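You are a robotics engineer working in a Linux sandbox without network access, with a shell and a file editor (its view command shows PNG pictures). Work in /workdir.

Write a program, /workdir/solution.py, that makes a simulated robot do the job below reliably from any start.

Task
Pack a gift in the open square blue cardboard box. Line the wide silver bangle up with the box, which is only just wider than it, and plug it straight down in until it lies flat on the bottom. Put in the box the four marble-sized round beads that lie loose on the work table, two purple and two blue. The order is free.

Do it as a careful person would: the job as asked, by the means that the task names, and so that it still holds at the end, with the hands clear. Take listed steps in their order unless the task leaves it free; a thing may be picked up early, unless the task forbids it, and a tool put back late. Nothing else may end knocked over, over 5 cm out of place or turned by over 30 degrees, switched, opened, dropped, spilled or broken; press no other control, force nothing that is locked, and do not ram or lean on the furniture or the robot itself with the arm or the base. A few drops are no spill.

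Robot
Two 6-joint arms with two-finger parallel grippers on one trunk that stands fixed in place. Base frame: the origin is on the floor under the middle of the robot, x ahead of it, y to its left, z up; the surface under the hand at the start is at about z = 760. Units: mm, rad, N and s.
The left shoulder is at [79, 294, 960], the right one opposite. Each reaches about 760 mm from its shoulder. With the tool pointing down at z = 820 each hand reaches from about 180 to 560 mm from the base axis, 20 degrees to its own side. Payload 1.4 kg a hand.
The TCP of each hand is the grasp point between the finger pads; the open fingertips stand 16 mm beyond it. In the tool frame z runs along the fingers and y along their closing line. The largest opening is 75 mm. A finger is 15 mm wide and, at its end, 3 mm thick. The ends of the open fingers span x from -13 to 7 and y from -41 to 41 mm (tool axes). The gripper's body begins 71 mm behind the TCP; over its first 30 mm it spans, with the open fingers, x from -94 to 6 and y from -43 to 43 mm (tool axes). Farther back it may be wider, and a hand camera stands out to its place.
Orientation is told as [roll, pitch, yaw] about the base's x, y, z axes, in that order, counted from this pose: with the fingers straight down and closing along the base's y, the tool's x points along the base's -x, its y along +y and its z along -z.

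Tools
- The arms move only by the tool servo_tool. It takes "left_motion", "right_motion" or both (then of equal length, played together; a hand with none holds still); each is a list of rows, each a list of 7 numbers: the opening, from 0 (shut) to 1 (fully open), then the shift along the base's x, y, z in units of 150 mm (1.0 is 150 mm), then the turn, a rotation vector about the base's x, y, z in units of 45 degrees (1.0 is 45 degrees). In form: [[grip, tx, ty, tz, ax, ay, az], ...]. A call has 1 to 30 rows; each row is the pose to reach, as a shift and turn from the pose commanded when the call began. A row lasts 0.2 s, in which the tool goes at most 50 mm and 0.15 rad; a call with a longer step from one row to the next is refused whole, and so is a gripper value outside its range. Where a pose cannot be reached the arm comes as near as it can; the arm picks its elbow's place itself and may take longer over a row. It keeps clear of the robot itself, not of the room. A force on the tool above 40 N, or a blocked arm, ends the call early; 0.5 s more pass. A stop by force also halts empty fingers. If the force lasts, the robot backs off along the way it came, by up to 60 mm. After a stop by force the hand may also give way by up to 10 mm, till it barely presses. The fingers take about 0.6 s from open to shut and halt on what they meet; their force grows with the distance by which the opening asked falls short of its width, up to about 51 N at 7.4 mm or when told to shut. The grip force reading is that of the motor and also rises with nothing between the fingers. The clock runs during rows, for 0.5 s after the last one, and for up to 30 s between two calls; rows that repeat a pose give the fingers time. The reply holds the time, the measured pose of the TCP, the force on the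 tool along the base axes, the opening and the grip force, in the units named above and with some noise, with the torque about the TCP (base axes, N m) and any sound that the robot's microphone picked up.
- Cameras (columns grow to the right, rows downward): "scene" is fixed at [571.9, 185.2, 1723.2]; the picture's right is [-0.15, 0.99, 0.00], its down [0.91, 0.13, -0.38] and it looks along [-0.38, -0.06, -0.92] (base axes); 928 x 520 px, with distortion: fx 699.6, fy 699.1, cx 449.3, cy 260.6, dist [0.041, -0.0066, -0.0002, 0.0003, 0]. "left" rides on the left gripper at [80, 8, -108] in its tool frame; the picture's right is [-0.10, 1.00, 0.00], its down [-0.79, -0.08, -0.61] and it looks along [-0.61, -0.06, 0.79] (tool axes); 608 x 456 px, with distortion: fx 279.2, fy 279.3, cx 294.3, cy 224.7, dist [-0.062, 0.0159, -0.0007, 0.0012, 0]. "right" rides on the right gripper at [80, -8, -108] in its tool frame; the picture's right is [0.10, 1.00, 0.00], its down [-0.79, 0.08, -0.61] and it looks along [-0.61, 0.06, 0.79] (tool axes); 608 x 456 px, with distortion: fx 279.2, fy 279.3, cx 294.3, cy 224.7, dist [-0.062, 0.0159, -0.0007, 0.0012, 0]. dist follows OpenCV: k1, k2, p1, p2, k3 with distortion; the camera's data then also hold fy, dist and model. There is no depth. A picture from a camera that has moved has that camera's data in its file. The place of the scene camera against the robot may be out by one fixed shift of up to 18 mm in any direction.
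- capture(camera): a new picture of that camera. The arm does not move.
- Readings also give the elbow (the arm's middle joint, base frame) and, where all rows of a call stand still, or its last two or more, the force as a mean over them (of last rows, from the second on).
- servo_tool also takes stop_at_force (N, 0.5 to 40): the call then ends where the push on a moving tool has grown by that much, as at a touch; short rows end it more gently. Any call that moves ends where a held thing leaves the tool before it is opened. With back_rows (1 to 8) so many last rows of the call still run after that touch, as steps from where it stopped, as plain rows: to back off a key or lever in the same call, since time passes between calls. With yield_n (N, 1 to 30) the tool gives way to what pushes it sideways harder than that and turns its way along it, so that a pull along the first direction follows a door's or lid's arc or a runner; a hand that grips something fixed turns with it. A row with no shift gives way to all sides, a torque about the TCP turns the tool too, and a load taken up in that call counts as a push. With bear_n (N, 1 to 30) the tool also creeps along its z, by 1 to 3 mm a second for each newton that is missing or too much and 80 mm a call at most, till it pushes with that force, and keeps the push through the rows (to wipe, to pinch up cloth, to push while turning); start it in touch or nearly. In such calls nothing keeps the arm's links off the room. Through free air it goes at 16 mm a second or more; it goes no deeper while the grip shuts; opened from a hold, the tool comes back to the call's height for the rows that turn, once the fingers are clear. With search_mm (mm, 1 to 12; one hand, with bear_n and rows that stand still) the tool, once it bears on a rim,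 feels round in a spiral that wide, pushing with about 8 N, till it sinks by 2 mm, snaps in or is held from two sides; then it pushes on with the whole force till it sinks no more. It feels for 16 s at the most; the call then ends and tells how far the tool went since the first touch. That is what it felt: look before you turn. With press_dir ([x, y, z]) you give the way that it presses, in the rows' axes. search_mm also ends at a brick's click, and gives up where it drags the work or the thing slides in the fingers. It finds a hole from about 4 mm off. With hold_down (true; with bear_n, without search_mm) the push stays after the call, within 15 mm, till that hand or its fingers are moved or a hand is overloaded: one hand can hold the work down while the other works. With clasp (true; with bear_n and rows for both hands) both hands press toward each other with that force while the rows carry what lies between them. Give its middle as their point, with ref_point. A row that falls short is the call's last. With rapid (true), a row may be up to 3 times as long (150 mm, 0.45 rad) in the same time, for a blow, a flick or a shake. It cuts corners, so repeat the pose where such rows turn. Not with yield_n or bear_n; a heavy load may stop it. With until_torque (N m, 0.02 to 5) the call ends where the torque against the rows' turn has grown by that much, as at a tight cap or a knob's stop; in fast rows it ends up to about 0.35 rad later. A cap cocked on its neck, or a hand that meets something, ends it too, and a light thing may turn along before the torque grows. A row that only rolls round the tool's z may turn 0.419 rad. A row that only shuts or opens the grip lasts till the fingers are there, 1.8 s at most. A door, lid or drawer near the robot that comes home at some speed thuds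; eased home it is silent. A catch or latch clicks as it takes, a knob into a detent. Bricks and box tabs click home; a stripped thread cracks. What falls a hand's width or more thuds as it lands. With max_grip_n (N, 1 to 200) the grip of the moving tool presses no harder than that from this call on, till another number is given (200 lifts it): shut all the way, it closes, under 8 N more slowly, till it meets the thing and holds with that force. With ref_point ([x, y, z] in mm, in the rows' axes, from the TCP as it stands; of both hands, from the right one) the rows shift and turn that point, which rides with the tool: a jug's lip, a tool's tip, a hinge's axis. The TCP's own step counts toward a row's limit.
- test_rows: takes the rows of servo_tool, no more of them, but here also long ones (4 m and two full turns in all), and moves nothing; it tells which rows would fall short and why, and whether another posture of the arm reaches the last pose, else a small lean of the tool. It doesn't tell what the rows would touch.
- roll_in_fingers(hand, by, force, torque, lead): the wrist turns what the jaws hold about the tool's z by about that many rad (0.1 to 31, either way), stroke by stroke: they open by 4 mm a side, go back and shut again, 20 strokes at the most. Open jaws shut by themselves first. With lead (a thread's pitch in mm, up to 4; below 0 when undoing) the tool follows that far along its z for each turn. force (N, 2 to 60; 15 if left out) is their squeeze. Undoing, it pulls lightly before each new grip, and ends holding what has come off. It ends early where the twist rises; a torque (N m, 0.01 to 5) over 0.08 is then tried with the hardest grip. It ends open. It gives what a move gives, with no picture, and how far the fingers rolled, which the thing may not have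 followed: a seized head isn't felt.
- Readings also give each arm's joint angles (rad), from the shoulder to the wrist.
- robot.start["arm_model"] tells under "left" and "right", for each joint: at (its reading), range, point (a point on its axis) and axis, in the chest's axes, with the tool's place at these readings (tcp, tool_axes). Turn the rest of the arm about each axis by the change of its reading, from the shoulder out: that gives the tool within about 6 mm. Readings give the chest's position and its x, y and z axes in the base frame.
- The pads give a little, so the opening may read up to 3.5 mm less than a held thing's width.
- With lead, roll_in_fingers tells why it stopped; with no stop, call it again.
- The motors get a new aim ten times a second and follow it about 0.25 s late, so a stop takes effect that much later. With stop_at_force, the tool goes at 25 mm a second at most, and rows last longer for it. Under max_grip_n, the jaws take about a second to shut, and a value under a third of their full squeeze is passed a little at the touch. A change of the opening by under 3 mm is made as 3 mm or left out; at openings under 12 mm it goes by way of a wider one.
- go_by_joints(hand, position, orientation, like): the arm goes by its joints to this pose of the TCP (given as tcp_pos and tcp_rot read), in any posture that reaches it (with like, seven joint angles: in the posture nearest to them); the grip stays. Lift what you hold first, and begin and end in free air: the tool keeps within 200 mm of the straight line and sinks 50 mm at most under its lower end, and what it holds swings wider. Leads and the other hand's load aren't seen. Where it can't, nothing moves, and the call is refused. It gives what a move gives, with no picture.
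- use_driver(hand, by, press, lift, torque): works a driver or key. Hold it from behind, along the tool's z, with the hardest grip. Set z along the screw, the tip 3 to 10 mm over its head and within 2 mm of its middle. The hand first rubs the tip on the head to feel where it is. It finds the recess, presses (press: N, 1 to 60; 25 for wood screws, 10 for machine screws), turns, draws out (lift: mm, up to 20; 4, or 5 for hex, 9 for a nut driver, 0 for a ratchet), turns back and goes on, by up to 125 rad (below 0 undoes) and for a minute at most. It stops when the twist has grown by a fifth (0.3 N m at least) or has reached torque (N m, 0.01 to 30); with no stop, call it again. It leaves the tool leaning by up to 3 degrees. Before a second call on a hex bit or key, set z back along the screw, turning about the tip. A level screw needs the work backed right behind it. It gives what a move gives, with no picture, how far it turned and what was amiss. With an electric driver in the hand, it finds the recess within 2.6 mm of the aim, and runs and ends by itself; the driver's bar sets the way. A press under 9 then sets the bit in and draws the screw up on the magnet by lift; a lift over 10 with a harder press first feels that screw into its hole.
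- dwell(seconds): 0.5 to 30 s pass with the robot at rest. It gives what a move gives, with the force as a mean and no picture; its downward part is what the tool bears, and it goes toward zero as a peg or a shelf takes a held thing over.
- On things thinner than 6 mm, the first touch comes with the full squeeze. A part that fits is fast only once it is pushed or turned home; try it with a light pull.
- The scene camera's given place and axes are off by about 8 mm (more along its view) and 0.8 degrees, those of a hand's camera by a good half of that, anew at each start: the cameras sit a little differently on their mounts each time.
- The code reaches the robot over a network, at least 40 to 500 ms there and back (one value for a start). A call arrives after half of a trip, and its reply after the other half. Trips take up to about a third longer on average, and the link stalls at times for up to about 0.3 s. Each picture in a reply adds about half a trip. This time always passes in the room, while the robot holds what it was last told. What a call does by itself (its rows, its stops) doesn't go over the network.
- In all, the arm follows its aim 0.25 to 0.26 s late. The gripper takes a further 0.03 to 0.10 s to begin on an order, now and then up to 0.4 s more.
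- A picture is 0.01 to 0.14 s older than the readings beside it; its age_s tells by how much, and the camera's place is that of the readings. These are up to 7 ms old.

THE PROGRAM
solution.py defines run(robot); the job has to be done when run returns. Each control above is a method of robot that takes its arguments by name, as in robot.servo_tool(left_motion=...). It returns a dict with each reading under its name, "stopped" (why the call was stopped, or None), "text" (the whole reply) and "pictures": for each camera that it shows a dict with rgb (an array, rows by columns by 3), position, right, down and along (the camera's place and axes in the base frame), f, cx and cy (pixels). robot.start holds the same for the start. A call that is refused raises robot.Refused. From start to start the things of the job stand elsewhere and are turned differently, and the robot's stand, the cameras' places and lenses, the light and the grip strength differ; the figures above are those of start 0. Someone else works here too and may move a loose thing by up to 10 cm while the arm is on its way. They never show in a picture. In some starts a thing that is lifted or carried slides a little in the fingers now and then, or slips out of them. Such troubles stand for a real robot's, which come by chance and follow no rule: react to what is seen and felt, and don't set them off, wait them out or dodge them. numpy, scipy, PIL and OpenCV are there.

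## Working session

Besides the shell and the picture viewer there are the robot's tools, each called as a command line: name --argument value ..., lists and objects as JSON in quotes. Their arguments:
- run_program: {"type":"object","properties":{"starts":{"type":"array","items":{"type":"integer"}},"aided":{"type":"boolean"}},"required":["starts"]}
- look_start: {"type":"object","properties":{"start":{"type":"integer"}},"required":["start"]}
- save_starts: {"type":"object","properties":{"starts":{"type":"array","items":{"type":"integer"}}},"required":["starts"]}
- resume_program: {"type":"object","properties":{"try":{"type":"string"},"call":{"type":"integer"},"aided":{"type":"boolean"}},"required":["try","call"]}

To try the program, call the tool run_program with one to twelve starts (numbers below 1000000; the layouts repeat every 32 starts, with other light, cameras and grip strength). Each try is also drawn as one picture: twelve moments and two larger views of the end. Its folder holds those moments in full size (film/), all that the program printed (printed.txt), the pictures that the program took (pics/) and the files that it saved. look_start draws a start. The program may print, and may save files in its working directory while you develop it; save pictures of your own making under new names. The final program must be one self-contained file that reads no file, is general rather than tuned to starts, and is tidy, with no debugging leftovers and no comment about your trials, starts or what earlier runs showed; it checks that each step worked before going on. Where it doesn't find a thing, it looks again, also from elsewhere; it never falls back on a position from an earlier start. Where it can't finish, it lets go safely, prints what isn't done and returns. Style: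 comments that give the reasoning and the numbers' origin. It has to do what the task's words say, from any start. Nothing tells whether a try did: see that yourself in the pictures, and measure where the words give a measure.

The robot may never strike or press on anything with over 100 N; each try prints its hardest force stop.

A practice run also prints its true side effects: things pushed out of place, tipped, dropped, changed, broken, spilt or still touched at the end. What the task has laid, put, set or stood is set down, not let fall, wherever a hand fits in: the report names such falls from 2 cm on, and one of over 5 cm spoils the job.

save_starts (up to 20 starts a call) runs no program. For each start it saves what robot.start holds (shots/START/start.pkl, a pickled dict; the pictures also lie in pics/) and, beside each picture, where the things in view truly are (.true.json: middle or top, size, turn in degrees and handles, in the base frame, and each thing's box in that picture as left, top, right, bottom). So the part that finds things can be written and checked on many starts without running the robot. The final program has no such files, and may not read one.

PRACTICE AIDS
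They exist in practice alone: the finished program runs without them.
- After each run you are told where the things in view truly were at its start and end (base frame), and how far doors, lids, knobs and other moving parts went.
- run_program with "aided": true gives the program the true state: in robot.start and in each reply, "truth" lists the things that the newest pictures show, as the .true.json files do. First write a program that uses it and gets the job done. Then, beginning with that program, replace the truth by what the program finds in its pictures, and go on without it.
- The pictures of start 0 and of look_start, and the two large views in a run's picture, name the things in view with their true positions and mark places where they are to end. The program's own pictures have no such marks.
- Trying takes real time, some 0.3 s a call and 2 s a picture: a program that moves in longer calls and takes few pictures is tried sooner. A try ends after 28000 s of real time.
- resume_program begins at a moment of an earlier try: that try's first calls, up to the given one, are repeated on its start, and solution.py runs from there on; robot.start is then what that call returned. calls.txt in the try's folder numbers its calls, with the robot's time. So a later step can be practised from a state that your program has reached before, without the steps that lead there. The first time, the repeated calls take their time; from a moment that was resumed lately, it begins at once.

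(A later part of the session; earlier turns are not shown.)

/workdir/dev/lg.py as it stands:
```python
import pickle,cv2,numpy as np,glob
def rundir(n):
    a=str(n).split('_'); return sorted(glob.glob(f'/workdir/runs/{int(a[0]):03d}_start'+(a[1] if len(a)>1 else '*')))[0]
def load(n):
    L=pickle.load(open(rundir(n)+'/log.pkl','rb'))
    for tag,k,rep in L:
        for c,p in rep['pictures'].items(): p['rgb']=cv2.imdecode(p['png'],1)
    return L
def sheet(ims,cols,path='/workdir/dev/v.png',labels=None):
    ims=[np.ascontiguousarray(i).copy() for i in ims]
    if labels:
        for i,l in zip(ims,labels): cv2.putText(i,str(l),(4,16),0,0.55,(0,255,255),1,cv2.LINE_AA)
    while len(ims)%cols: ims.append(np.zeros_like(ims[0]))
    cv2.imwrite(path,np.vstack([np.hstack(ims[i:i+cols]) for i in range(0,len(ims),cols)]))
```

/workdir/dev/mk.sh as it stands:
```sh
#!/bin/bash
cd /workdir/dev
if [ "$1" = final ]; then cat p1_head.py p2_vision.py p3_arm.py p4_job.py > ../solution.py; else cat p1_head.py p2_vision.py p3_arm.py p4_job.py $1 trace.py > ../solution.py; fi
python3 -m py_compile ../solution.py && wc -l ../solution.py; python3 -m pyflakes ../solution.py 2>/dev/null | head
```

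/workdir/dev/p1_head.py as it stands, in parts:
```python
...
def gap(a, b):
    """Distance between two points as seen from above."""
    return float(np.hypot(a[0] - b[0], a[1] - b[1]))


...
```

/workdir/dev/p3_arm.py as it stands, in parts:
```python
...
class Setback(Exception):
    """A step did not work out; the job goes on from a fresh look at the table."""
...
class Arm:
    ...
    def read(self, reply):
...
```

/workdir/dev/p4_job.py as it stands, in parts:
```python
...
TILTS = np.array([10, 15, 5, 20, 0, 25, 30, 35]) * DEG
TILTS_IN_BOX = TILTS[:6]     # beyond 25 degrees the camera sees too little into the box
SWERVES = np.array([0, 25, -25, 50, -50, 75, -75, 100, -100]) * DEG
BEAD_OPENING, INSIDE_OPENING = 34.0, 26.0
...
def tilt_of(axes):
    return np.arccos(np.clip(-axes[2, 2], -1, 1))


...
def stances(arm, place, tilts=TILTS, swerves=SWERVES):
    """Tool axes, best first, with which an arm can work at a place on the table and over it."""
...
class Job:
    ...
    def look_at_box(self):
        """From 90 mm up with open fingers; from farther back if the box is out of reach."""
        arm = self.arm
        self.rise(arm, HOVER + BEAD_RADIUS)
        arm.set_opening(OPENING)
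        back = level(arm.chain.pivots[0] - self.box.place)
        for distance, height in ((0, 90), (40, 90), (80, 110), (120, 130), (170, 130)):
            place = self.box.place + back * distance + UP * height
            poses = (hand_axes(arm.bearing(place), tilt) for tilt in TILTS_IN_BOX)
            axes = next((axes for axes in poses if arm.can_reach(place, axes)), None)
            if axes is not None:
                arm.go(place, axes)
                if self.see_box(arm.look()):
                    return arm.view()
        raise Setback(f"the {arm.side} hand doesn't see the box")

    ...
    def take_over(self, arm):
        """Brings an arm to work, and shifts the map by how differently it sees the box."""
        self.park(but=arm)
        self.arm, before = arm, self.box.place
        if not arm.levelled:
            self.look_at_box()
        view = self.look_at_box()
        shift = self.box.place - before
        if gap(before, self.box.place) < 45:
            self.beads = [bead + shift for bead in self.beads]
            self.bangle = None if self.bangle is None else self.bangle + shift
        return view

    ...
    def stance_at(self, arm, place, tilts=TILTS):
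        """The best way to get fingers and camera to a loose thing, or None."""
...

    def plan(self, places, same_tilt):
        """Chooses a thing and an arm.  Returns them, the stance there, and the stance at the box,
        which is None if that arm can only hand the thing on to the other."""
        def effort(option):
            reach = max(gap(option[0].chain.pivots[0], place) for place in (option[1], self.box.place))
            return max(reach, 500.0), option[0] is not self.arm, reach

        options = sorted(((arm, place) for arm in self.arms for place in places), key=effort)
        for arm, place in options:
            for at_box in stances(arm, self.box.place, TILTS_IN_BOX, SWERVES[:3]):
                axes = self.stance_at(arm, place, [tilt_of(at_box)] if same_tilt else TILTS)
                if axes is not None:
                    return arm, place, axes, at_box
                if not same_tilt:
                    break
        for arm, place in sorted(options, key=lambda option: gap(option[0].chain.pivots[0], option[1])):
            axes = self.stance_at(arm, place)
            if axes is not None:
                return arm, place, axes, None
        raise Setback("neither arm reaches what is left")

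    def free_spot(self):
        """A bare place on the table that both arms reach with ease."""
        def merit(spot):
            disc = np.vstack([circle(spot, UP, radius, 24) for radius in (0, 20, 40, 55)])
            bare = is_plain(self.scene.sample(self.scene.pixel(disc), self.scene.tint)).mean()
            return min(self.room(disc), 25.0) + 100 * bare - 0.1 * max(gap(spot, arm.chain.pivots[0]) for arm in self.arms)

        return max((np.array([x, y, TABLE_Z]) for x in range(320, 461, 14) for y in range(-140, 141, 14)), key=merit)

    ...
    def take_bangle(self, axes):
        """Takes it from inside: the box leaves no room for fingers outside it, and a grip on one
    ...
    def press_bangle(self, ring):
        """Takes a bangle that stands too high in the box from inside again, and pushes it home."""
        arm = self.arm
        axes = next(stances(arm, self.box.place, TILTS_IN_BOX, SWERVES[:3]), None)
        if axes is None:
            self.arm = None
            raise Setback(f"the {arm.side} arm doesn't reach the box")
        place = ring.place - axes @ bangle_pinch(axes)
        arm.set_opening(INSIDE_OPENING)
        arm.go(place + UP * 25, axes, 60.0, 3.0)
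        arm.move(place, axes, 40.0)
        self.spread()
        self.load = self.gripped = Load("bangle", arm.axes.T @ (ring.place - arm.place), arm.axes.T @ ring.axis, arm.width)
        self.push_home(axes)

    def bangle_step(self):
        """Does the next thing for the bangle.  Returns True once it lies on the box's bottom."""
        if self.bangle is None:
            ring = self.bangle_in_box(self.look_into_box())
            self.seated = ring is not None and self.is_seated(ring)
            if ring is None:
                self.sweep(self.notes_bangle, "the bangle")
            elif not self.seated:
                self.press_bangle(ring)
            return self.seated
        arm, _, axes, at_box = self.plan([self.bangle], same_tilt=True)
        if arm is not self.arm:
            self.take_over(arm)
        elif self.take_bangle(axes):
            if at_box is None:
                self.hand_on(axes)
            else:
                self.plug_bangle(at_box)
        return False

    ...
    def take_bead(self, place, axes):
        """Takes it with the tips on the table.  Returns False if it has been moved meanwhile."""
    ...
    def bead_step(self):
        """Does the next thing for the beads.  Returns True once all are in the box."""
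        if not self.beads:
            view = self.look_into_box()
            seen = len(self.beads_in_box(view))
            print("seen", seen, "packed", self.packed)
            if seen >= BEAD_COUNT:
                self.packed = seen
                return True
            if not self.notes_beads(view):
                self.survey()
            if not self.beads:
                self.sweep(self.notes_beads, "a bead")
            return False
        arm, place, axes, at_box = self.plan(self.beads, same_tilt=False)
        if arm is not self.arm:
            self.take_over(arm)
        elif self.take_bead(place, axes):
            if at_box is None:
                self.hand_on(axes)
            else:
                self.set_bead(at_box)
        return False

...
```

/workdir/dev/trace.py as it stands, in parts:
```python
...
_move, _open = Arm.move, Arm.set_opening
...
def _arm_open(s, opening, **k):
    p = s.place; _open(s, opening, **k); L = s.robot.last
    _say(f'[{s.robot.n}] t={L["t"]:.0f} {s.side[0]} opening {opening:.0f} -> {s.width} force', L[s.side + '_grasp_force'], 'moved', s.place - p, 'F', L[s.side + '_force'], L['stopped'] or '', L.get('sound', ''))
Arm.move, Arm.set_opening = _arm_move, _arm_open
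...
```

```bash
cd /workdir/dev && python3 tt.py 16_2 34 62 large,bangle,gift; python3 tt.py 16_0 34 70 gift,large | cut -c1-260
```

```text
[34] left TRUE ban(487,4,793/14) box(491,5,773/0) bea(495,-247,768/0) bea(401,363,768/0) bea(361,-200,768/0) bea(478,-115,768/0) | Ring [479.1 -13.4 807.8] lean [-13.1 -6.4] 0.18 | Box [485.3 -10.7 765.8] yaw 71.1 lean [-0.1 -0.2] 0.99
## shove moved 5.3 along 2.2 across -0.2 height -1.4
[35] t=56 l to [478.2 -12 800.3] rpy [0 -15 -35.2] err [3.1 0.7 4.7] F [-6.5, 4.1, -0.2] w 51.3
[36] t=61 l press moved [-5.2 0.5 -24.5] turned [-0.2 1.8 -0.1] F [0.6, -0.9, 25.6] [0.27, 0.18, -0.01] w 51.3
[37] t=64 l press moved [-2.6 1.2 -6.8] turned [0.2 0.3 0] F [2.7, -1.4, 29.1] [0.27, 0.14, -0.06] w 51.3
[38] t=66 l press moved [-0.5 -0.2 -0.6] turned [-0.1 0.1 -0.1] F [0.6, 0.0, 33.1] [0.33, 0.21, -0.03] w 51.3
[39] t=69 l press moved [7.1 -2.8 16.2] turned [-1 -1.8 0] F [-9.1, 5.6, 2.8] [-0.06, -0.13, 0.0] w 51.3
[40] t=70 l press moved [1 0.2 2.1] turned [-0 -0.3 0.1] F [8.6, -5.7, 0.2] [0.12, 0.14, 0.0] w 51.3
[41] t=72 l opening 35 -> 34.8 force 0.0 moved [0.1 -0 -1.1] F [-1.8, 1.3, -1.3]
[42] t=73 l to [481.2 -12.5 827.6] rpy [-0.1 -16.3 -35.2] err [1.6 -1.6 2.2] F [0.1, 0.6, -1.2] w 34.8
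[43] t=74 l opening 75 -> 74.8 force 0.0 moved [-0 -0.1 0.2] F [1.8, -1.2, -2.6]
[44] t=76 l to [485.3 -10.7 855.8] rpy [0 -15 -36.2] err [2.5 -0.7 6.3] F [-6.0, 3.7, -0.3] w 74.8
[45] t=77 l to [485.3 -10.7 855.8] rpy [0 -15 -36.2] err [0.1 0.2 0.9] F [-8.7, 6.4, -0.1] w 74.8
[46] left TRUE ban(487,0,773/0) box(487,0,773/0) bea(495,-247,768/0) bea(401,363,768/0) bea(361,-200,768/0) bea(478,-115,768/0) | Box [487.1 -12 763.5] yaw 70.9 lean [0.1 -0.5] 0.95 | Ring [487.1 -12.3 785.6] lean [-0.1 0.3] 0.77
## seat -0.3 lean 0.3 seen 0.77
[48] t=82 l to [240 515 950] rpy [0 0 50] err [-0.2 -1.5 -1.7] F [-1.5, -4.2, -1.4] w 74.8
[48] t=82 r opening 75 -> 75.1 force 0.0 moved [0 0 0] F [-3.0, 4.5, -1.0]
[49] t=87 r to [487.2 -12.8 853.9] rpy [0 -20 33.9] err [-0.4 -0.3 -1.7] F [-9.1, -7.6, 0.0] w 75.1
[50] right TRUE ban(487,0,773/0) box(487,0,773/0) bea(495,-247,768/0) bea(401,363,768/0) bea(361,-200,768/0) bea(478,-115,768/0) | Box [485 0.2 758.7] yaw 67.6 lean [1.2 0.5] 1.00
[50] t=87 r opening 75 -> 75.1 force 0.0 moved [0 0 0] F [-9.1, -7.6, 0.0]
[51] t=88 r to [486.8 1 849.7] rpy [-0 -20 35.2] err [0.5 -0.7 1.7] F [-9.5, -6.5, -0.1] w 75.1
[52] right TRUE ban(487,0,773/0) box(487,0,773/0) bea(495,-247,768/0) bea(401,363,768/0) bea(361,-200,768/0) bea(478,-115,768/0) | Box [486.1 1.2 759.6] yaw 67.7 lean [0.1 -0] 1.00
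[54] t=94 r to [240 -515 950] rpy [0 0 -50] err [-1 1.2 -0.2] F [-3.4, 7.5, -3.3] w 75.1
[54] t=94 l opening 75 -> 74.8 force 0.0 moved [0 0 0] F [-2.1, -3.2, -1.0]
[55] t=98 l to [486.2 1.1 849.6] rpy [-0 -15 -35.1] err [0.3 1.3 0.4] F [-10.3, 7.4, -0.3] w 74.8
[56] left TRUE ban(487,0,773/0) box(487,0,773/0) bea(495,-247,768/0) bea(401,363,768/0) bea(361,-200,768/0) bea(478,-115,768/0) | None | Box [484.7 -13.1 763.6] yaw 70.6 lean [1 -0.3] 0.97
[58] t=104 l to [240 515 950] rpy [0 0 50] err [-0.4 -0.9 -0.5] F [-2.9, -6.3, -2.4] w 74.8
[58] t=104 r opening 75 -> 75.1 force 0.1 moved [0 0 0] F [-2.8, 3.6, -0.9]
[59] t=108 r to [486.2 -13.5 854.3] rpy [0 -20 33.9] err [-1.1 1 0.6] F [-11.0, -7.3, -1.5] w 75.1
[60] right TRUE ban(487,0,773/0) box(487,0,773/0) bea(495,-247,768/0) bea(401,363,768/0) bea(361,-200,768/0) bea(478,-115,768/0) | Box [486.2 1 759.4] yaw 67.6 lean [0 0.1] 1.00
[62] t=114 r to [240 -515 950] rpy [0 0 -50] err [-2 0.5 -0.4] F [-4.2, 6.1, -3.1] w 75.1
[62] t=114 l opening 75 -> 74.8 force 0.0 moved [0 0 0] F [-1.7, -3.4, -2.3]
[34] left TRUE box(300,98,773/0) bea(273,-19,768/0) bea(311,436,768/0) bea(455,-203,768/0) bea(425,-38,768/0) | Ring [299.9 108.4 803.9] lean [4.1 14] 0.26 | Box [298 100.9 758.5] yaw 24.4 lean [-0.2 0] 0.99
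## shove moved 5.8 along 3.2 across 0.5 height 2.0
[35] t=52 l to [297.7 110 795.2] rpy [-0 -10 -40.8] err [-0.9 -2.4 6.7] F [-2.2, 1.8, 3.2] w 51.7
[36] t=58 l press moved [-1.5 2 -16] turned [1.7 -0.8 0.1] F [-1.4, -1.1, 23.6] [0.4, -0.5, -0.05] w 51.7
[37] t=60 l press moved [-3.3 2.7 -3.9] turned [1 0.7 -0] F [-0.3, -1.9, 28.6] [0.17, -0.38, 0.01] w 51.7
[38] t=63 l press moved [-0.1 0.5 -0.5] turned [0.1 0 0] F [0.1, -3.5, 30.6] [0.16, -0.41, 0.01] w 51.7
[39] t=65 l press moved [4.3 -4.4 5.9] turned [-0.9 -1.1 -0] F [0.9, -1.4, 1.7] [0.07, -0.07, -0.03] w 51.7
[40] t=66 l press moved [0.4 -0.8 0.4] turned [0.1 -0.1 0.1] F [2.1, -2.0, -3.1] [0.0, 0.0, 0.0] w 52.1
[41] t=68 l opening 35 -> 35.1 force 0.0 moved [-0.6 0.3 0.4] F [2.1, 0.4, -1.3]
[42] t=69 l to [296 107.9 821.8] rpy [1.1 -9.9 -41.2] err [2.4 -1.5 3.6] F [-0.1, 0.2, -2.9] w 35.1
[43] t=70 l opening 75 -> 75.0 force 0.1 moved [0.4 0.1 0.8] F [0.8, -1.6, -1.8]
[44] t=71 l to [298 100.9 848.5] rpy [-0 -10 -39.9] err [0.3 -0.6 0.5] F [2.6, -0.9, -3.0] w 75.0
[45] left TRUE box(300,104,773/0) bea(273,-19,768/0) bea(311,436,768/0) bea(455,-203,768/0) bea(425,-38,768/0) | Box [299.5 104.7 759.1] yaw 25.0 lean [-1 -0.4] 0.97 | Ring [298.2 104.6 781.3] lean [-0.1 1.3] 0.73
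## seat 0.1 lean 1.3 seen 0.73
[47] t=73 l opening 34 -> 34.0 force 0.1 moved [0.3 -0.6 1.2] F [1.3, -1.0, -1.0]
[48] t=77 l to [305.7 432.9 834.5] rpy [0 -10 28.5] err [-1.3 -0.9 -1.5] F [0.1, -1.2, 0.7] w 34.0
[49] left TRUE box(300,104,773/0) bea(273,-19,768/0) bea(311,436,768/0) bea(455,-203,768/0) bea(425,-38,768/0) | Bead [312.2 435.9 767.2]
[50] t=79 l to [310.8 435.1 800.2] rpy [0 -10 28.5] err [-2.2 -1.3 -1.8] F [-3.7, -1.8, 0.1] w 34.0
[51] left TRUE box(300,104,773/0) bea(273,-19,768/0) bea(311,436,768/0) bea(455,-203,768/0) bea(425,-38,768/0) | Bead [311.4 434.2 767.2]
[52] t=80 l to [310 433.4 784.2] rpy [0 -10 28.5] err [-0.3 0.2 0.8] F [2.1, 1.5, 2.0] w 34.0
[53] t=82 l to [310 433.4 768.2] rpy [0 -10 28.5] err [-0.1 -0.7 7.6] F [-2.1, -0.5, 8.4] w 34.0
[55] left TRUE box(300,104,773/0) bea(273,-19,768/0) bea(311,436,768/0) bea(455,-203,768/0) bea(425,-38,768/0) | Bead [311.5 433.3 767.2]
[56] t=85 l opening 0 -> 14.7 force 17.4 moved [-0.1 0.3 0] F [2.6, 1.4, 0.2]
[57] t=87 l to [310.1 432.6 821.2] rpy [0 -10 28.5] err [0.1 -0.3 1.8] F [-1.0, -1.1, -2.5] w 14.7
[58] t=91 l to [296.7 105 821.2] rpy [-0 -10 -39.5] err [-1.3 -1 -0.8] F [-3.9, 4.9, 0.9] w 14.7
[59] left TRUE box(300,104,773/0) bea(273,-19,768/0) bea(299,100,812/0) bea(455,-203,768/0) bea(425,-38,768/0) | Box [297.8 105.1 758.6] yaw 24.9 lean [-0.5 0.2] 1.00 | Bead [275.3 -16.4 770.6] | Bead [427.4 -30.2 770.6]
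[60] t=93 l to [284 116.3 805.6] rpy [-0 -10 -39.5] err [1.1 -0.5 1.3] F [2.1, -2.6, -0.3] w 14.7
[61] left TRUE box(300,104,773/0) bea(273,-19,768/0) bea(289,111,798/1) bea(455,-203,768/0) bea(425,-38,768/0) | Box [298.2 106.6 759.2] yaw 25.1 lean [0.2 0.3] 1.00
[62] t=96 l to [285.2 117.9 772.2] rpy [-0 -10 -39.5] err [-0.1 0.3 7.5] F [-1.6, 0.3, 9.5] w 14.7
## bead set at [-11.9 10.3 -21.7] for [-12 10 0]
[64] t=98 l opening 22 -> 21.8 force 0.0 moved [1.1 0.8 0.4] F [-0.1, -0.8, 0.1]
[65] t=100 l to [286.4 118.9 822.2] rpy [0.3 -9.9 -39.2] err [-0.3 -0.2 0.5] F [-0.3, 0.4, -2.9] w 21.8
[67] t=101 l opening 34 -> 33.8 force 0.0 moved [0.7 -0.4 0.6] F [-0.5, -0.2, -2.3]
[68] t=103 l to [273 -12.9 834.5] rpy [0 -10 -55.8] err [-0.9 0.4 1.1] F [-1.5, 3.6, 0.3] w 33.8
[69] left TRUE box(300,104,773/0) bea(273,-19,768/0) bea(289,113,772/1) bea(455,-203,768/0) bea(425,-38,768/0) | Bead [270.9 -16.8 767.2] | Bead [425.4 -29.7 767.2]
[70] t=105 l to [270 -15.5 800.1] rpy [0 -10 -55.8] err [1.6 1.2 -1] F [-0.8, 0.1, 1.1] w 33.8
```

View /workdir/runs/016_start0/film.png

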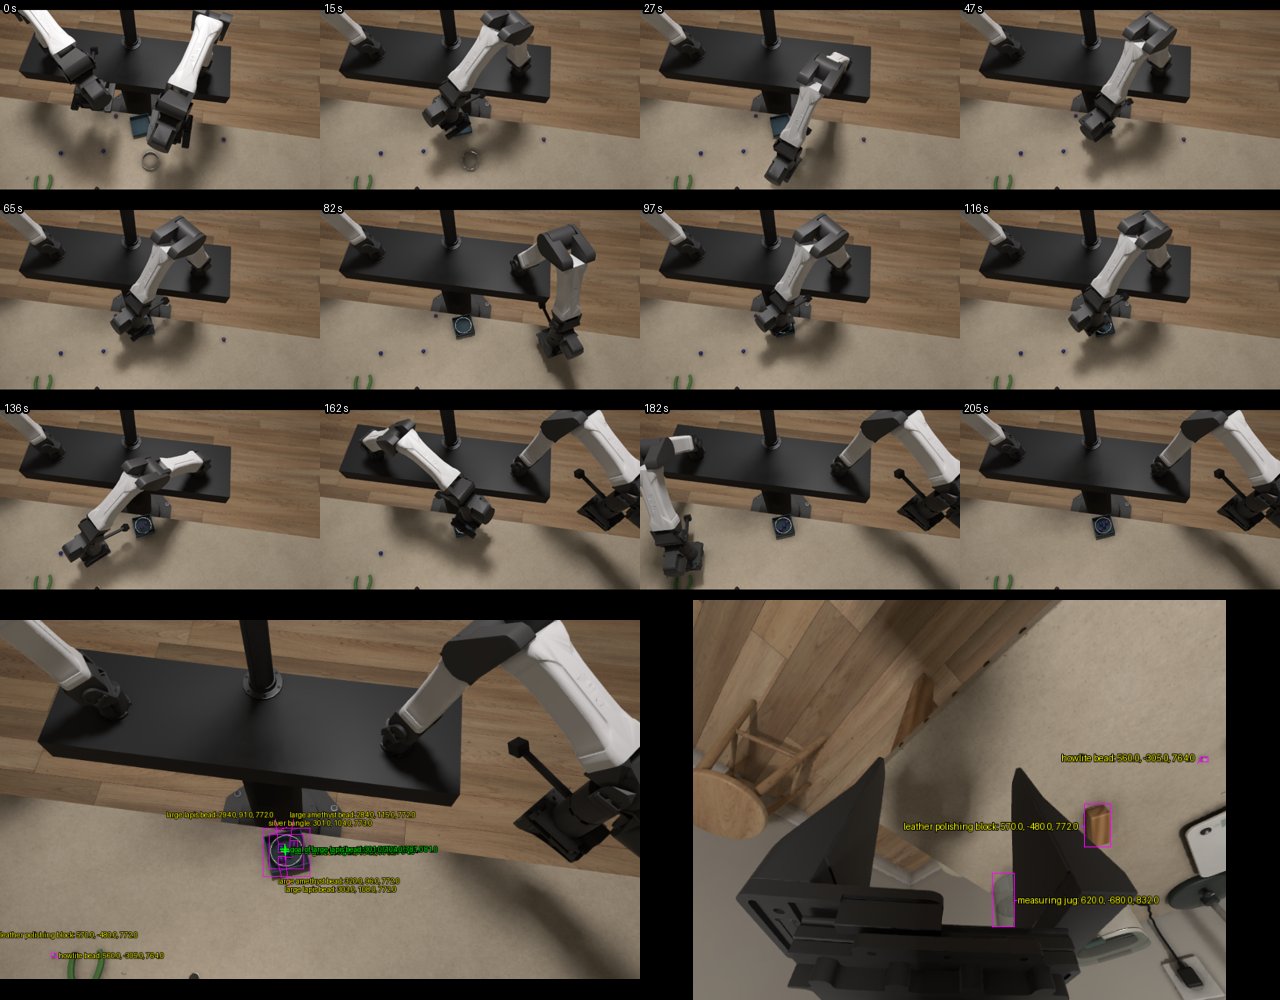

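```bash
cd /workdir/dev && python3 - <<'E'
s=open('p4_job.py').read()
a=s.index('    def plan(self'); b=s.index('    def free_spot')
s=s[:a]+'''    def stances_in_box(self, arm):
        """Leans of over 25 degrees show too little of the box's inside: they are the last resort."""
        upright = any(next(stances(each, self.box.place, TILTS[:6], SWERVES[:1]), None) is not None for each in self.arms)
        return list(stances(arm, self.box.place, TILTS[:6] if upright else TILTS, SWERVES[:1]))

    def plan(self, arms, places, same_tilt):
        """Chooses an arm and a thing.  Returns them, the stance there, and the stance at the box,
        which is None if that arm can only hand the thing on to the other."""
        def effort(option):
            # Up to 500 mm either arm works with ease, and a change of arms isn't worth its time.
            reach = max(gap(option[0].chain.pivots[0], place) for place in (option[1], self.box.place))
            return max(reach, 500.0), option[0] is not self.arm, reach

        options = sorted(((arm, place) for arm in arms for place in places), key=effort)
        for arm, place in options:
            for at_box in self.stances_in_box(arm)[:None if same_tilt else 1]:
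                axes = self.stance_at(arm, place, [tilt_of(at_box)] if same_tilt else TILTS)
                if axes is not None:
                    return arm, place, axes, at_box
        for arm, place in sorted(options, key=lambda option: gap(option[0].chain.pivots[0], option[1])):
            axes = self.stance_at(arm, place)
            if axes is not None:
                return arm, place, axes, None
        raise Setback("neither arm reaches what is left")

    def choose(self, places, same_tilt):
        """Brings the best arm to work, and plans again with what that arm has seen."""
        arm = self.plan(self.arms, places, same_tilt)[0]
        if arm is not self.arm:
            self.take_over(arm)
        return self.plan([arm], places, same_tilt)[1:]

'''+s[b:]
s=s.replace('''TILTS_IN_BOX = TILTS[:6]     # beyond 25 degrees the camera sees too little into the box
''','')
s=s.replace("for tilt in TILTS_IN_BOX)","for tilt in TILTS[:6])")
s=s.replace("axes = next(stances(arm, self.box.place, TILTS_IN_BOX, SWERVES[:3]), None)","axes = next(iter(self.stances_in_box(arm)), None)")
s=s.replace('''        shift = self.box.place - before
        if gap(before, self.box.place) < 45:
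            self.beads = [bead + shift for bead in self.beads]
            self.bangle = None if self.bangle is None else self.bangle + shift
''','''        if gap(before, self.box.place) < 45:
            for place in self.beads + ([] if self.bangle is None else [self.bangle]):
                place += self.box.place - before
''')
s=s.replace('''        arm, _, axes, at_box = self.plan([self.bangle], same_tilt=True)
        if arm is not self.arm:
            self.take_over(arm)
        elif self.take_bangle(axes):''','''        _, axes, at_box = self.choose([self.bangle], same_tilt=True)
        if self.take_bangle(axes):''')
s=s.replace('''        arm, place, axes, at_box = self.plan(self.beads, same_tilt=False)
        if arm is not self.arm:
            self.take_over(arm)
        elif self.take_bead(place, axes):''','''        place, axes, at_box = self.choose(self.beads, same_tilt=False)
        if self.take_bead(place, axes):''')
open('p4_job.py','w').write(s)
s=open('trace.py').read()
s=s.replace("    p = s.place; _open(s, opening, **k); L = s.robot.last\n","    if opening == s.opening: return\n    p = s.place; _open(s, opening, **k); L = s.robot.last\n")
open('trace.py','w').write(s)
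E
./mk.sh
```

```text
1498 ../solution.py
```

run_program --starts '[2,3,4,5]' --aided true

```text
start 2: the program ran to its end; ended at 341 s after 252 calls; force stops 0; side effects: none; picture: runs/017_start2/film.png
truly, at the start (base frame, mm): silver bangle middle [484.0, 127.0, 769.0], turned -60.0 degrees; gift box middle [496.0, 6.0, 773.0], turned 68.0 degrees; large amethyst bead middle [495.0, -247.0, 768.0], turned -170.0 degrees; large amethyst bead middle [401.0, 363.0, 768.0], turned 63.0 degrees; large lapis bead middle [361.0, -200.0, 768.0], turned 163.0 degrees; large lapis bead middle [478.0, -115.0, 768.0], turned -39.0 degrees; round pendant blank middle [616.0, -132.0, 761.0], turned -90.0 degrees; peacock pendant middle [638.0, -53.0, 766.0], turned -90.0 degrees; stone bead link middle [659.0, -68.0, 764.0], turned -90.0 degrees; chain-nose pliers middle [630.0, 47.0, 764.0], turned -90.0 degrees; stone bead link middle [659.0, -37.0, 764.0], turned 90.0 degrees; wire-wrapped silk bead middle [676.0, -94.0, 765.0], turned -91.0 degrees; round-nose pliers handle middle [639.0, -315.0, 764.0], turned to -0.0 degrees (shut 17.0, open 0.0); flat-nose pliers middle [657.0, 273.0, 764.0], turned -18.0 degrees
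truly, at the end (base frame, mm): silver bangle middle [483.0, -2.0, 784.0], turned -60.0 degrees; gift box middle [483.0, 0.0, 773.0], turned 81.0 degrees; large amethyst bead middle [479.0, -5.0, 772.0], turned -144.0 degrees; large amethyst bead middle [464.0, 7.0, 772.0], turned 61.0 degrees; large lapis bead middle [503.0, -1.0, 772.0], turned -94.0 degrees; large lapis bead middle [480.0, 19.0, 772.0], turned 144.0 degrees; howlite bead middle [610.0, -405.0, 764.0], turned 4.0 degrees; steel bench block middle [640.0, 470.0, 769.0], turned -84.0 degrees; turquoise bead middle [625.0, 355.0, 764.0], turned -43.0 degrees
truly, parts that move: round-nose pliers handle turns from 17 (shut) to 0 (open) degrees: -0 at the start, -0 to -0 on the way, -0 at the end; chain-nose pliers handle turns from 17 (shut) to 0 (open) degrees: -0 at the start, -0 to -0 on the way, -0 at the end; flat-nose pliers handle turns from 17 (shut) to 0 (open) degrees: -0 at the start, -0 to -0 on the way, -0 at the end; caliper slide slides from 0 (shut) to 100 (open) mm: 22 at the start, 22 to 22 on the way, 22 at the end; kitchen scale tare button slides from 0 (shut) to 2 (open) mm: -0 at the start, -0 to -0 on the way, -0 at the end
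shove moved 4.0 along 3.0 across -0.0 height 1.4
seat 13.1 lean 8.4 seen 0.30
the fingers didn't catch the bangle
the bangle can't be found
bead set at [ -9.9   4.3 -21. ] for [-12.   8.   0.]
bead set at [  3.9  -2.9 -20.1] for [  2. -10.   0.]
bead set at [ -1.3  -3.  -19.9] for [-10.  -8.   0.]
bead set at [18.8 12.  -4.5] for [12.  8.  0.]
seen 2 packed 4
a bead can't be found
Not done: the bangle isn't seen on the bottom of the box.

start 3: the program ran to its end; ended at 344 s after 269 calls; force stops 0; side effects: none; picture: runs/017_start3/film.png
truly, at the start (base frame, mm): silver bangle middle [518.0, 104.0, 769.0], turned 138.0 degrees; gift box middle [435.0, -146.0, 773.0], turned -68.0 degrees; large amethyst bead middle [323.0, -186.0, 768.0], turned -155.0 degrees; large amethyst bead middle [318.0, 111.0, 768.0], turned -5.0 degrees; large lapis bead middle [440.0, -237.0, 768.0], turned 9.0 degrees; large lapis bead middle [332.0, -87.0, 768.0], turned 64.0 degrees; round pendant blank middle [616.0, -132.0, 761.0], turned -90.0 degrees; copper disc middle [615.0, 535.0, 761.0], turned -90.0 degrees; steel bench block middle [640.0, 470.0, 769.0], turned -84.0 degrees; peacock pendant middle [638.0, -53.0, 766.0], turned -90.0 degrees; flat-nose pliers middle [657.0, 273.0, 764.0], turned -18.0 degrees
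truly, at the end (base frame, mm): silver bangle middle [479.0, -87.0, 773.0], turned 98.0 degrees; gift box middle [479.0, -87.0, 773.0], turned -71.0 degrees; large amethyst bead middle [495.0, -77.0, 772.0], turned -146.0 degrees; large amethyst bead middle [482.0, -100.0, 772.0], turned -36.0 degrees; large lapis bead middle [463.0, -101.0, 772.0], turned 8.0 degrees; large lapis bead middle [467.0, -66.0, 772.0], turned 42.0 degrees; leather polishing block middle [620.0, -580.0, 772.0], turned -20.0 degrees; howlite bead middle [610.0, -405.0, 764.0], turned 4.0 degrees
truly, parts that move: round-nose pliers handle turns from 17 (shut) to 0 (open) degrees: -0 at the start, -0 to -0 on the way, -0 at the end; chain-nose pliers handle turns from 17 (shut) to 0 (open) degrees: -0 at the start, -0 to -0 on the way, -0 at the end; flat-nose pliers handle turns from 17 (shut) to 0 (open) degrees: -0 at the start, -0 to -0 on the way, -0 at the end
the bangle can't be lined up with the box
the bangle can't be lined up with the box
shove moved 0.2 along 4.2 across 1.2 height -0.1
shove moved 1.1 along 4.3 across 1.6 height -0.4
seat -0.7 lean 1.6 seen 0.79
bead set at [-10.5  -8.8 -20.7] for [-14.  -8.   0.]
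bead set at [ 11.6   5.2 -21. ] for [10.  6.  0.]
bead set at [ -6.    7.3 -18.9] for [-4.  8.  0.]
bead set at [  1.3 -11.7 -20.2] for [  2. -12.   0.]
seen 4 packed 4

start 4: the program ran to its end; ended at 221 s after 140 calls; force stops 0; side effects: none; picture: runs/017_start4/film.png
truly, at the start (base frame, mm): silver bangle middle [415.0, 219.0, 769.0], turned -154.0 degrees; gift box middle [400.0, 99.0, 773.0], turned -13.0 degrees; large amethyst bead middle [444.0, -73.0, 768.0], turned 154.0 degrees; large amethyst bead middle [374.0, 376.0, 768.0], turned 71.0 degrees; large lapis bead middle [326.0, -343.0, 768.0], turned -115.0 degrees; large lapis bead middle [351.0, -215.0, 768.0], turned 129.0 degrees; chain-nose pliers middle [630.0, 147.0, 764.0], turned -90.0 degrees; peacock pendant middle [638.0, 47.0, 766.0], turned -90.0 degrees; round pendant blank middle [616.0, -32.0, 761.0], turned -90.0 degrees; chain-nose pliers handle middle [666.0, 155.0, 764.0], turned to -0.0 degrees (shut 17.0, open 0.0); stone bead link middle [659.0, 63.0, 764.0], turned 90.0 degrees; stone bead link middle [659.0, 32.0, 764.0], turned -90.0 degrees; wire-wrapped silk bead middle [683.0, 84.0, 765.0], turned -128.0 degrees; round-nose pliers handle middle [639.0, -215.0, 764.0], turned to -0.0 degrees (shut 17.0, open 0.0)
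truly, at the end (base frame, mm): silver bangle middle [394.0, 96.0, 773.0], turned -172.0 degrees; gift box middle [394.0, 95.0, 773.0], turned -13.0 degrees; large amethyst bead middle [398.0, 103.0, 772.0], turned 173.0 degrees; large amethyst bead middle [376.0, 110.0, 772.0], turned 30.0 degrees; large lapis bead middle [416.0, 89.0, 772.0], turned -62.0 degrees; large lapis bead middle [386.0, 82.0, 772.0], turned 74.0 degrees; leather polishing block middle [620.0, -480.0, 772.0], turned -20.0 degrees
truly, parts that move: chain-nose pliers handle turns from 17 (shut) to 0 (open) degrees: -0 at the start, -0 to -0 on the way, -0 at the end; round-nose pliers handle turns from 17 (shut) to 0 (open) degrees: -0 at the start, -0 to -0 on the way, -0 at the end; flat-nose pliers handle turns from 17 (shut) to 0 (open) degrees: -0 at the start, -0 to -0 on the way, -0 at the end; kitchen scale tare button slides from 0 (shut) to 2 (open) mm: -0 at the start, -0 to -0 on the way, -0 at the end
shove moved 4.9 along 2.8 across -0.5 height -0.9
seat -0.0 lean 0.4 seen 0.70
bead set at [-12.7   9.8 -21.6] for [-12.   8.   0.]
bead set at [  9.2  -5.7 -21.1] for [10. -6.  0.]
bead set at [ 3.1 -5.2 -9.4] for [ -4. -12.   0.]
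bead set at [  7.2   8.3 -16.5] for [4. 8. 0.]
seen 4 packed 4

start 5: the program ran to its end; ended at 210 s after 147 calls; force stops 0; side effects: none; picture: runs/017_start5/film.png
truly, at the start (base frame, mm): silver bangle middle [390.0, 85.0, 769.0], turned -42.0 degrees; gift box middle [354.0, -109.0, 773.0], turned 83.0 degrees; large amethyst bead middle [343.0, -247.0, 768.0], turned -40.0 degrees; large amethyst bead middle [446.0, 268.0, 768.0], turned 79.0 degrees; large lapis bead middle [406.0, -257.0, 768.0], turned -53.0 degrees; large lapis bead middle [422.0, -113.0, 768.0], turned 19.0 degrees; round pendant blank middle [616.0, -132.0, 761.0], turned -90.0 degrees; round-nose pliers handle middle [639.0, -315.0, 764.0], turned to -0.0 degrees (shut 17.0, open 0.0); peacock pendant middle [638.0, -53.0, 766.0], turned -90.0 degrees; round-nose pliers middle [663.0, -342.0, 764.0], turned 28.0 degrees; copper disc middle [615.0, 535.0, 761.0], turned -90.0 degrees; turquoise bead middle [625.0, 355.0, 764.0], turned -43.0 degrees; stone bead link middle [659.0, -68.0, 764.0], turned -90.0 degrees; steel bench block middle [640.0, 470.0, 769.0], turned -84.0 degrees; wire-wrapped silk bead middle [676.0, -94.0, 765.0], turned -91.0 degrees; stone bead link middle [689.0, -118.0, 764.0], turned 174.0 degrees
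truly, at the end (base frame, mm): silver bangle middle [346.0, -118.0, 773.0], turned -64.0 degrees; gift box middle [346.0, -118.0, 773.0], turned 81.0 degrees; large amethyst bead middle [327.0, -129.0, 772.0], turned -27.0 degrees; large amethyst bead middle [354.0, -128.0, 772.0], turned 27.0 degrees; large lapis bead middle [364.0, -103.0, 772.0], turned -51.0 degrees; large lapis bead middle [344.0, -114.0, 772.0], turned 22.0 degrees; leather polishing block middle [620.0, -580.0, 772.0], turned -20.0 degrees; copper disc middle [615.0, 535.0, 761.0], turned -90.0 degrees; howlite bead middle [610.0, -405.0, 764.0], turned 4.0 degrees; steel bench block middle [640.0, 470.0, 769.0], turned -84.0 degrees
truly, parts that move: round-nose pliers handle turns from 17 (shut) to 0 (open) degrees: -0 at the start, -0 to -0 on the way, -0 at the end; chain-nose pliers handle turns from 17 (shut) to 0 (open) degrees: -0 at the start, -0 to -0 on the way, -0 at the end; flat-nose pliers handle turns from 17 (shut) to 0 (open) degrees: -0 at the start, -0 to -0 on the way, -0 at the end
shove moved 5.3 along 3.0 across -2.0 height 0.4
seat 0.3 lean 0.3 seen 0.64
bead set at [-13.8  -7.5 -21.4] for [-12.  -8.   0.]
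bead set at [  9.7   7.7 -21. ] for [10.  8.  0.]
bead set at [ -3.2   1.  -21.5] for [-4.  4.  0.]
bead set at [  6.6 -11.  -20.6] for [  6. -10.   0.]
seen 4 packed 4
```

```bash
cd /workdir/dev && python3 tt.py 17_2 22 58; python3 show.py 17_2 32 34 -n 2 -z 1.6 60 60 560 400
```

```text
[22] left TRUE ban(483,128,769/0) box(496,6,773/0) | Ring [480 118.6 781.3] lean [0.5 -0.4] 0.19
[23] t=41 l to [478.3 119.5 832.1] rpy [-0 -15 -23.5] err [-3.8 1.4 -7.9] F [-1.6, 1.2, -3.0] w 51.6
[24] t=42 l to [478.3 119.5 832.1] rpy [-0 -15 -23.5] err [0.2 -0 1.4] F [-2.0, 1.1, -3.3] w 51.6
[25] t=45 l to [491 -6.1 834.5] rpy [13.1 -21.4 -39.4] err [-0.4 0.2 1.1] F [-8.8, 9.6, -1.6] w 51.6
[26] left TRUE ban(502,9,817/14) box(496,6,773/0) | Ring [493.2 -6.6 829.9] lean [-13.2 -7.1] 0.12 | Box [491.3 -9.2 764.6] yaw 70.2 lean [-0 0.4] 0.98
[27] t=47 l to [488 -8.6 825.4] rpy [13.1 -21.4 -39.4] err [0.7 0.5 2.1] F [0.3, 0.5, 0.5] w 51.6
[28] left TRUE ban(500,7,808/14) box(496,6,773/0) | Ring [491.3 -8.5 820.6] lean [-15 -3.3] 0.16 | Box [491.4 -9.4 764.7] yaw 70.2 lean [-0.3 0.1] 0.98
[29] t=49 l to [487.4 -8.3 816.4] rpy [13.1 -21.4 -39.4] err [-1.6 1.6 -4.4] F [1.3, -0.1, 0.4] w 51.6
[30] left TRUE ban(497,9,793/14) box(496,6,773/0) | Ring [488.4 -7.3 807] lean [-13 -4.8] 0.21 | Box [491.2 -9.4 764.9] yaw 70.3 lean [-0.5 -0] 0.93
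[31] t=51 l to [487.7 -8.7 814.7] rpy [13.1 -21.4 -39.4] err [3.5 -2.2 4] F [2.3, -0.8, -2.0] w 51.6
[32] left TRUE ban(502,4,799/15) box(496,6,773/0) | Ring [493.9 -11.5 813.3] lean [-13.8 -5.9] 0.26 | Box [491.1 -9.7 765.2] yaw 70.4 lean [0.2 0] 0.99
[33] t=53 l to [488.1 -9.4 826.4] rpy [13.1 -21.4 -39.4] err [-1.9 1.6 -4.5] F [2.6, -1.1, -3.3] w 51.9
[34] left TRUE ban(497,8,801/14) box(496,6,773/0) | Ring [488.7 -8.3 816.4] lean [-13.1 -6.9] 0.22 | Box [491.6 -9.5 766.2] yaw 70.3 lean [-0.1 0] 0.98
[35] t=54 l to [488.4 -9.1 817] rpy [13.1 -21.4 -39.4] err [0.8 0.7 1.8] F [1.7, -1.4, -0.2] w 51.9
[36] left TRUE ban(498,6,799/14) box(496,6,773/0) | Ring [491.7 -9 813.3] lean [-13.5 -6] 0.24 | Box [492.9 -8.1 765.5] yaw 70.5 lean [-0.1 0] 0.94
[37] t=56 l to [489.7 -7.6 816.3] rpy [13.1 -21.4 -39.4] err [-2 0.8 -0.1] F [5.5, -5.7, -1.2] w 51.9
[38] left TRUE ban(497,6,797/14) box(496,6,773/0) | Ring [490.3 -7.4 810.8] lean [-13 -6] 0.24 | Box [492.4 -7.1 764.8] yaw 70.6 lean [0.1 -0.2] 0.91
[39] t=58 l to [478.5 -12 815.8] rpy [13.1 -21.4 -39.4] err [0.6 0.3 0.8] F [4.3, -2.4, -2.2] w 51.9
[40] left TRUE ban(490,4,797/14) box(494,6,773/0) | Ring [481.7 -12.1 810.1] lean [-15.2 -3.6] 0.20 | Box [489.2 -9.7 765.4] yaw 71.0 lean [0 -0] 0.99
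## shove moved 4.0 along 3.0 across -0.0 height 1.4
[41] t=62 l to [480.7 -10.9 802.2] rpy [0 -15 -35.2] err [2.5 -1.4 11.9] F [-6.0, 3.5, 1.3] w 51.9
[42] t=68 l press moved [-6.2 -1.6 -15.6] turned [-2.3 3.9 0.9] F [2.9, 0.9, 28.6] [-0.24, 0.72, -0.07] w 51.9
[43] t=70 l press moved [-2.2 0.1 -4.5] turned [-0.4 0.9 0.5] F [-1.3, 3.9, 31.4] [-0.36, 0.7, -0.09] w 51.9
[44] t=72 l press moved [6.7 -0.8 16] turned [-1.7 -1.2 0.7] F [-2.5, 2.1, 3.0] [-0.04, 0.18, -0.03] w 51.9
[45] t=74 l press moved [1.2 0.5 2.1] turned [-0.2 -0.3 0.4] F [4.4, -3.3, -0.3] [0.03, 0.09, -0.02] w 51.9
[46] t=75 l opening 36 -> 35.4 force 0.2 moved [0.1 0.4 -0.2] F [0.7, -1.0, -1.9]
[47] t=76 l to [482.8 -13.7 828] rpy [-5.8 -16.5 -31.4] err [1.7 -2.3 3.3] F [0.7, -0.1, -2.1] w 35.4
[48] t=77 l opening 75 -> 75.1 force 0.0 moved [0.3 -0.2 1.9] F [0.3, 0.0, -1.3]
[49] t=79 l to [489.2 -9.7 855.4] rpy [-0 -15 -35.8] err [1.5 -0.1 5.5] F [-7.4, 4.7, -1.9] w 75.1
[50] t=80 l to [489.2 -9.7 855.4] rpy [-0 -15 -35.8] err [1.8 -1.3 2.9] F [1.0, 0.7, 1.8] w 75.1
[51] left TRUE ban(489,-3,784/20) box(490,2,773/0) | None | Box [490 -12 763.7] yaw 72.2 lean [-0.4 0.2] 0.73 | Ring [488.4 -12.5 798.4] lean [-0.2 8.4] 0.30
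## seat 13.1 lean 8.4 seen 0.30
[52] t=82 l opening 26 -> 26.1 force 0.0 moved [0 -0 -0.1] F [-0.6, 1.6, 1.5]
[53] t=84 l to [486.7 -11.2 828.7] rpy [0 -15 -36] err [0.6 0.4 1] F [2.6, -2.3, 2.1] w 26.1
[54] t=86 l to [486.7 -11.2 803.7] rpy [0 -15 -36] err [0.3 -0.5 3.1] F [1.5, -0.6, 2.3] w 26.1
[55] t=87 l opening 75 -> 74.5 force 0.0 moved [2.4 -0 0.6] F [-1.1, 0.8, 2.4]
[56] t=89 l opening 26 -> 25.5 force 0.0 moved [-1.2 0.5 -1.5] F [-0.7, 0.6, 2.5]
## the fingers didn't catch the bangle
[57] t=90 l to [488.2 -11.2 826.3] rpy [0.4 -15.4 -36.3] err [-1.4 1.2 -5] F [-0.2, 0.7, -4.0] w 25.5
[58] t=95 l to [240 515 950] rpy [0 0 50] err [0.5 -1.9 5] F [-3.3, -5.1, -2.5] w 25.5
```

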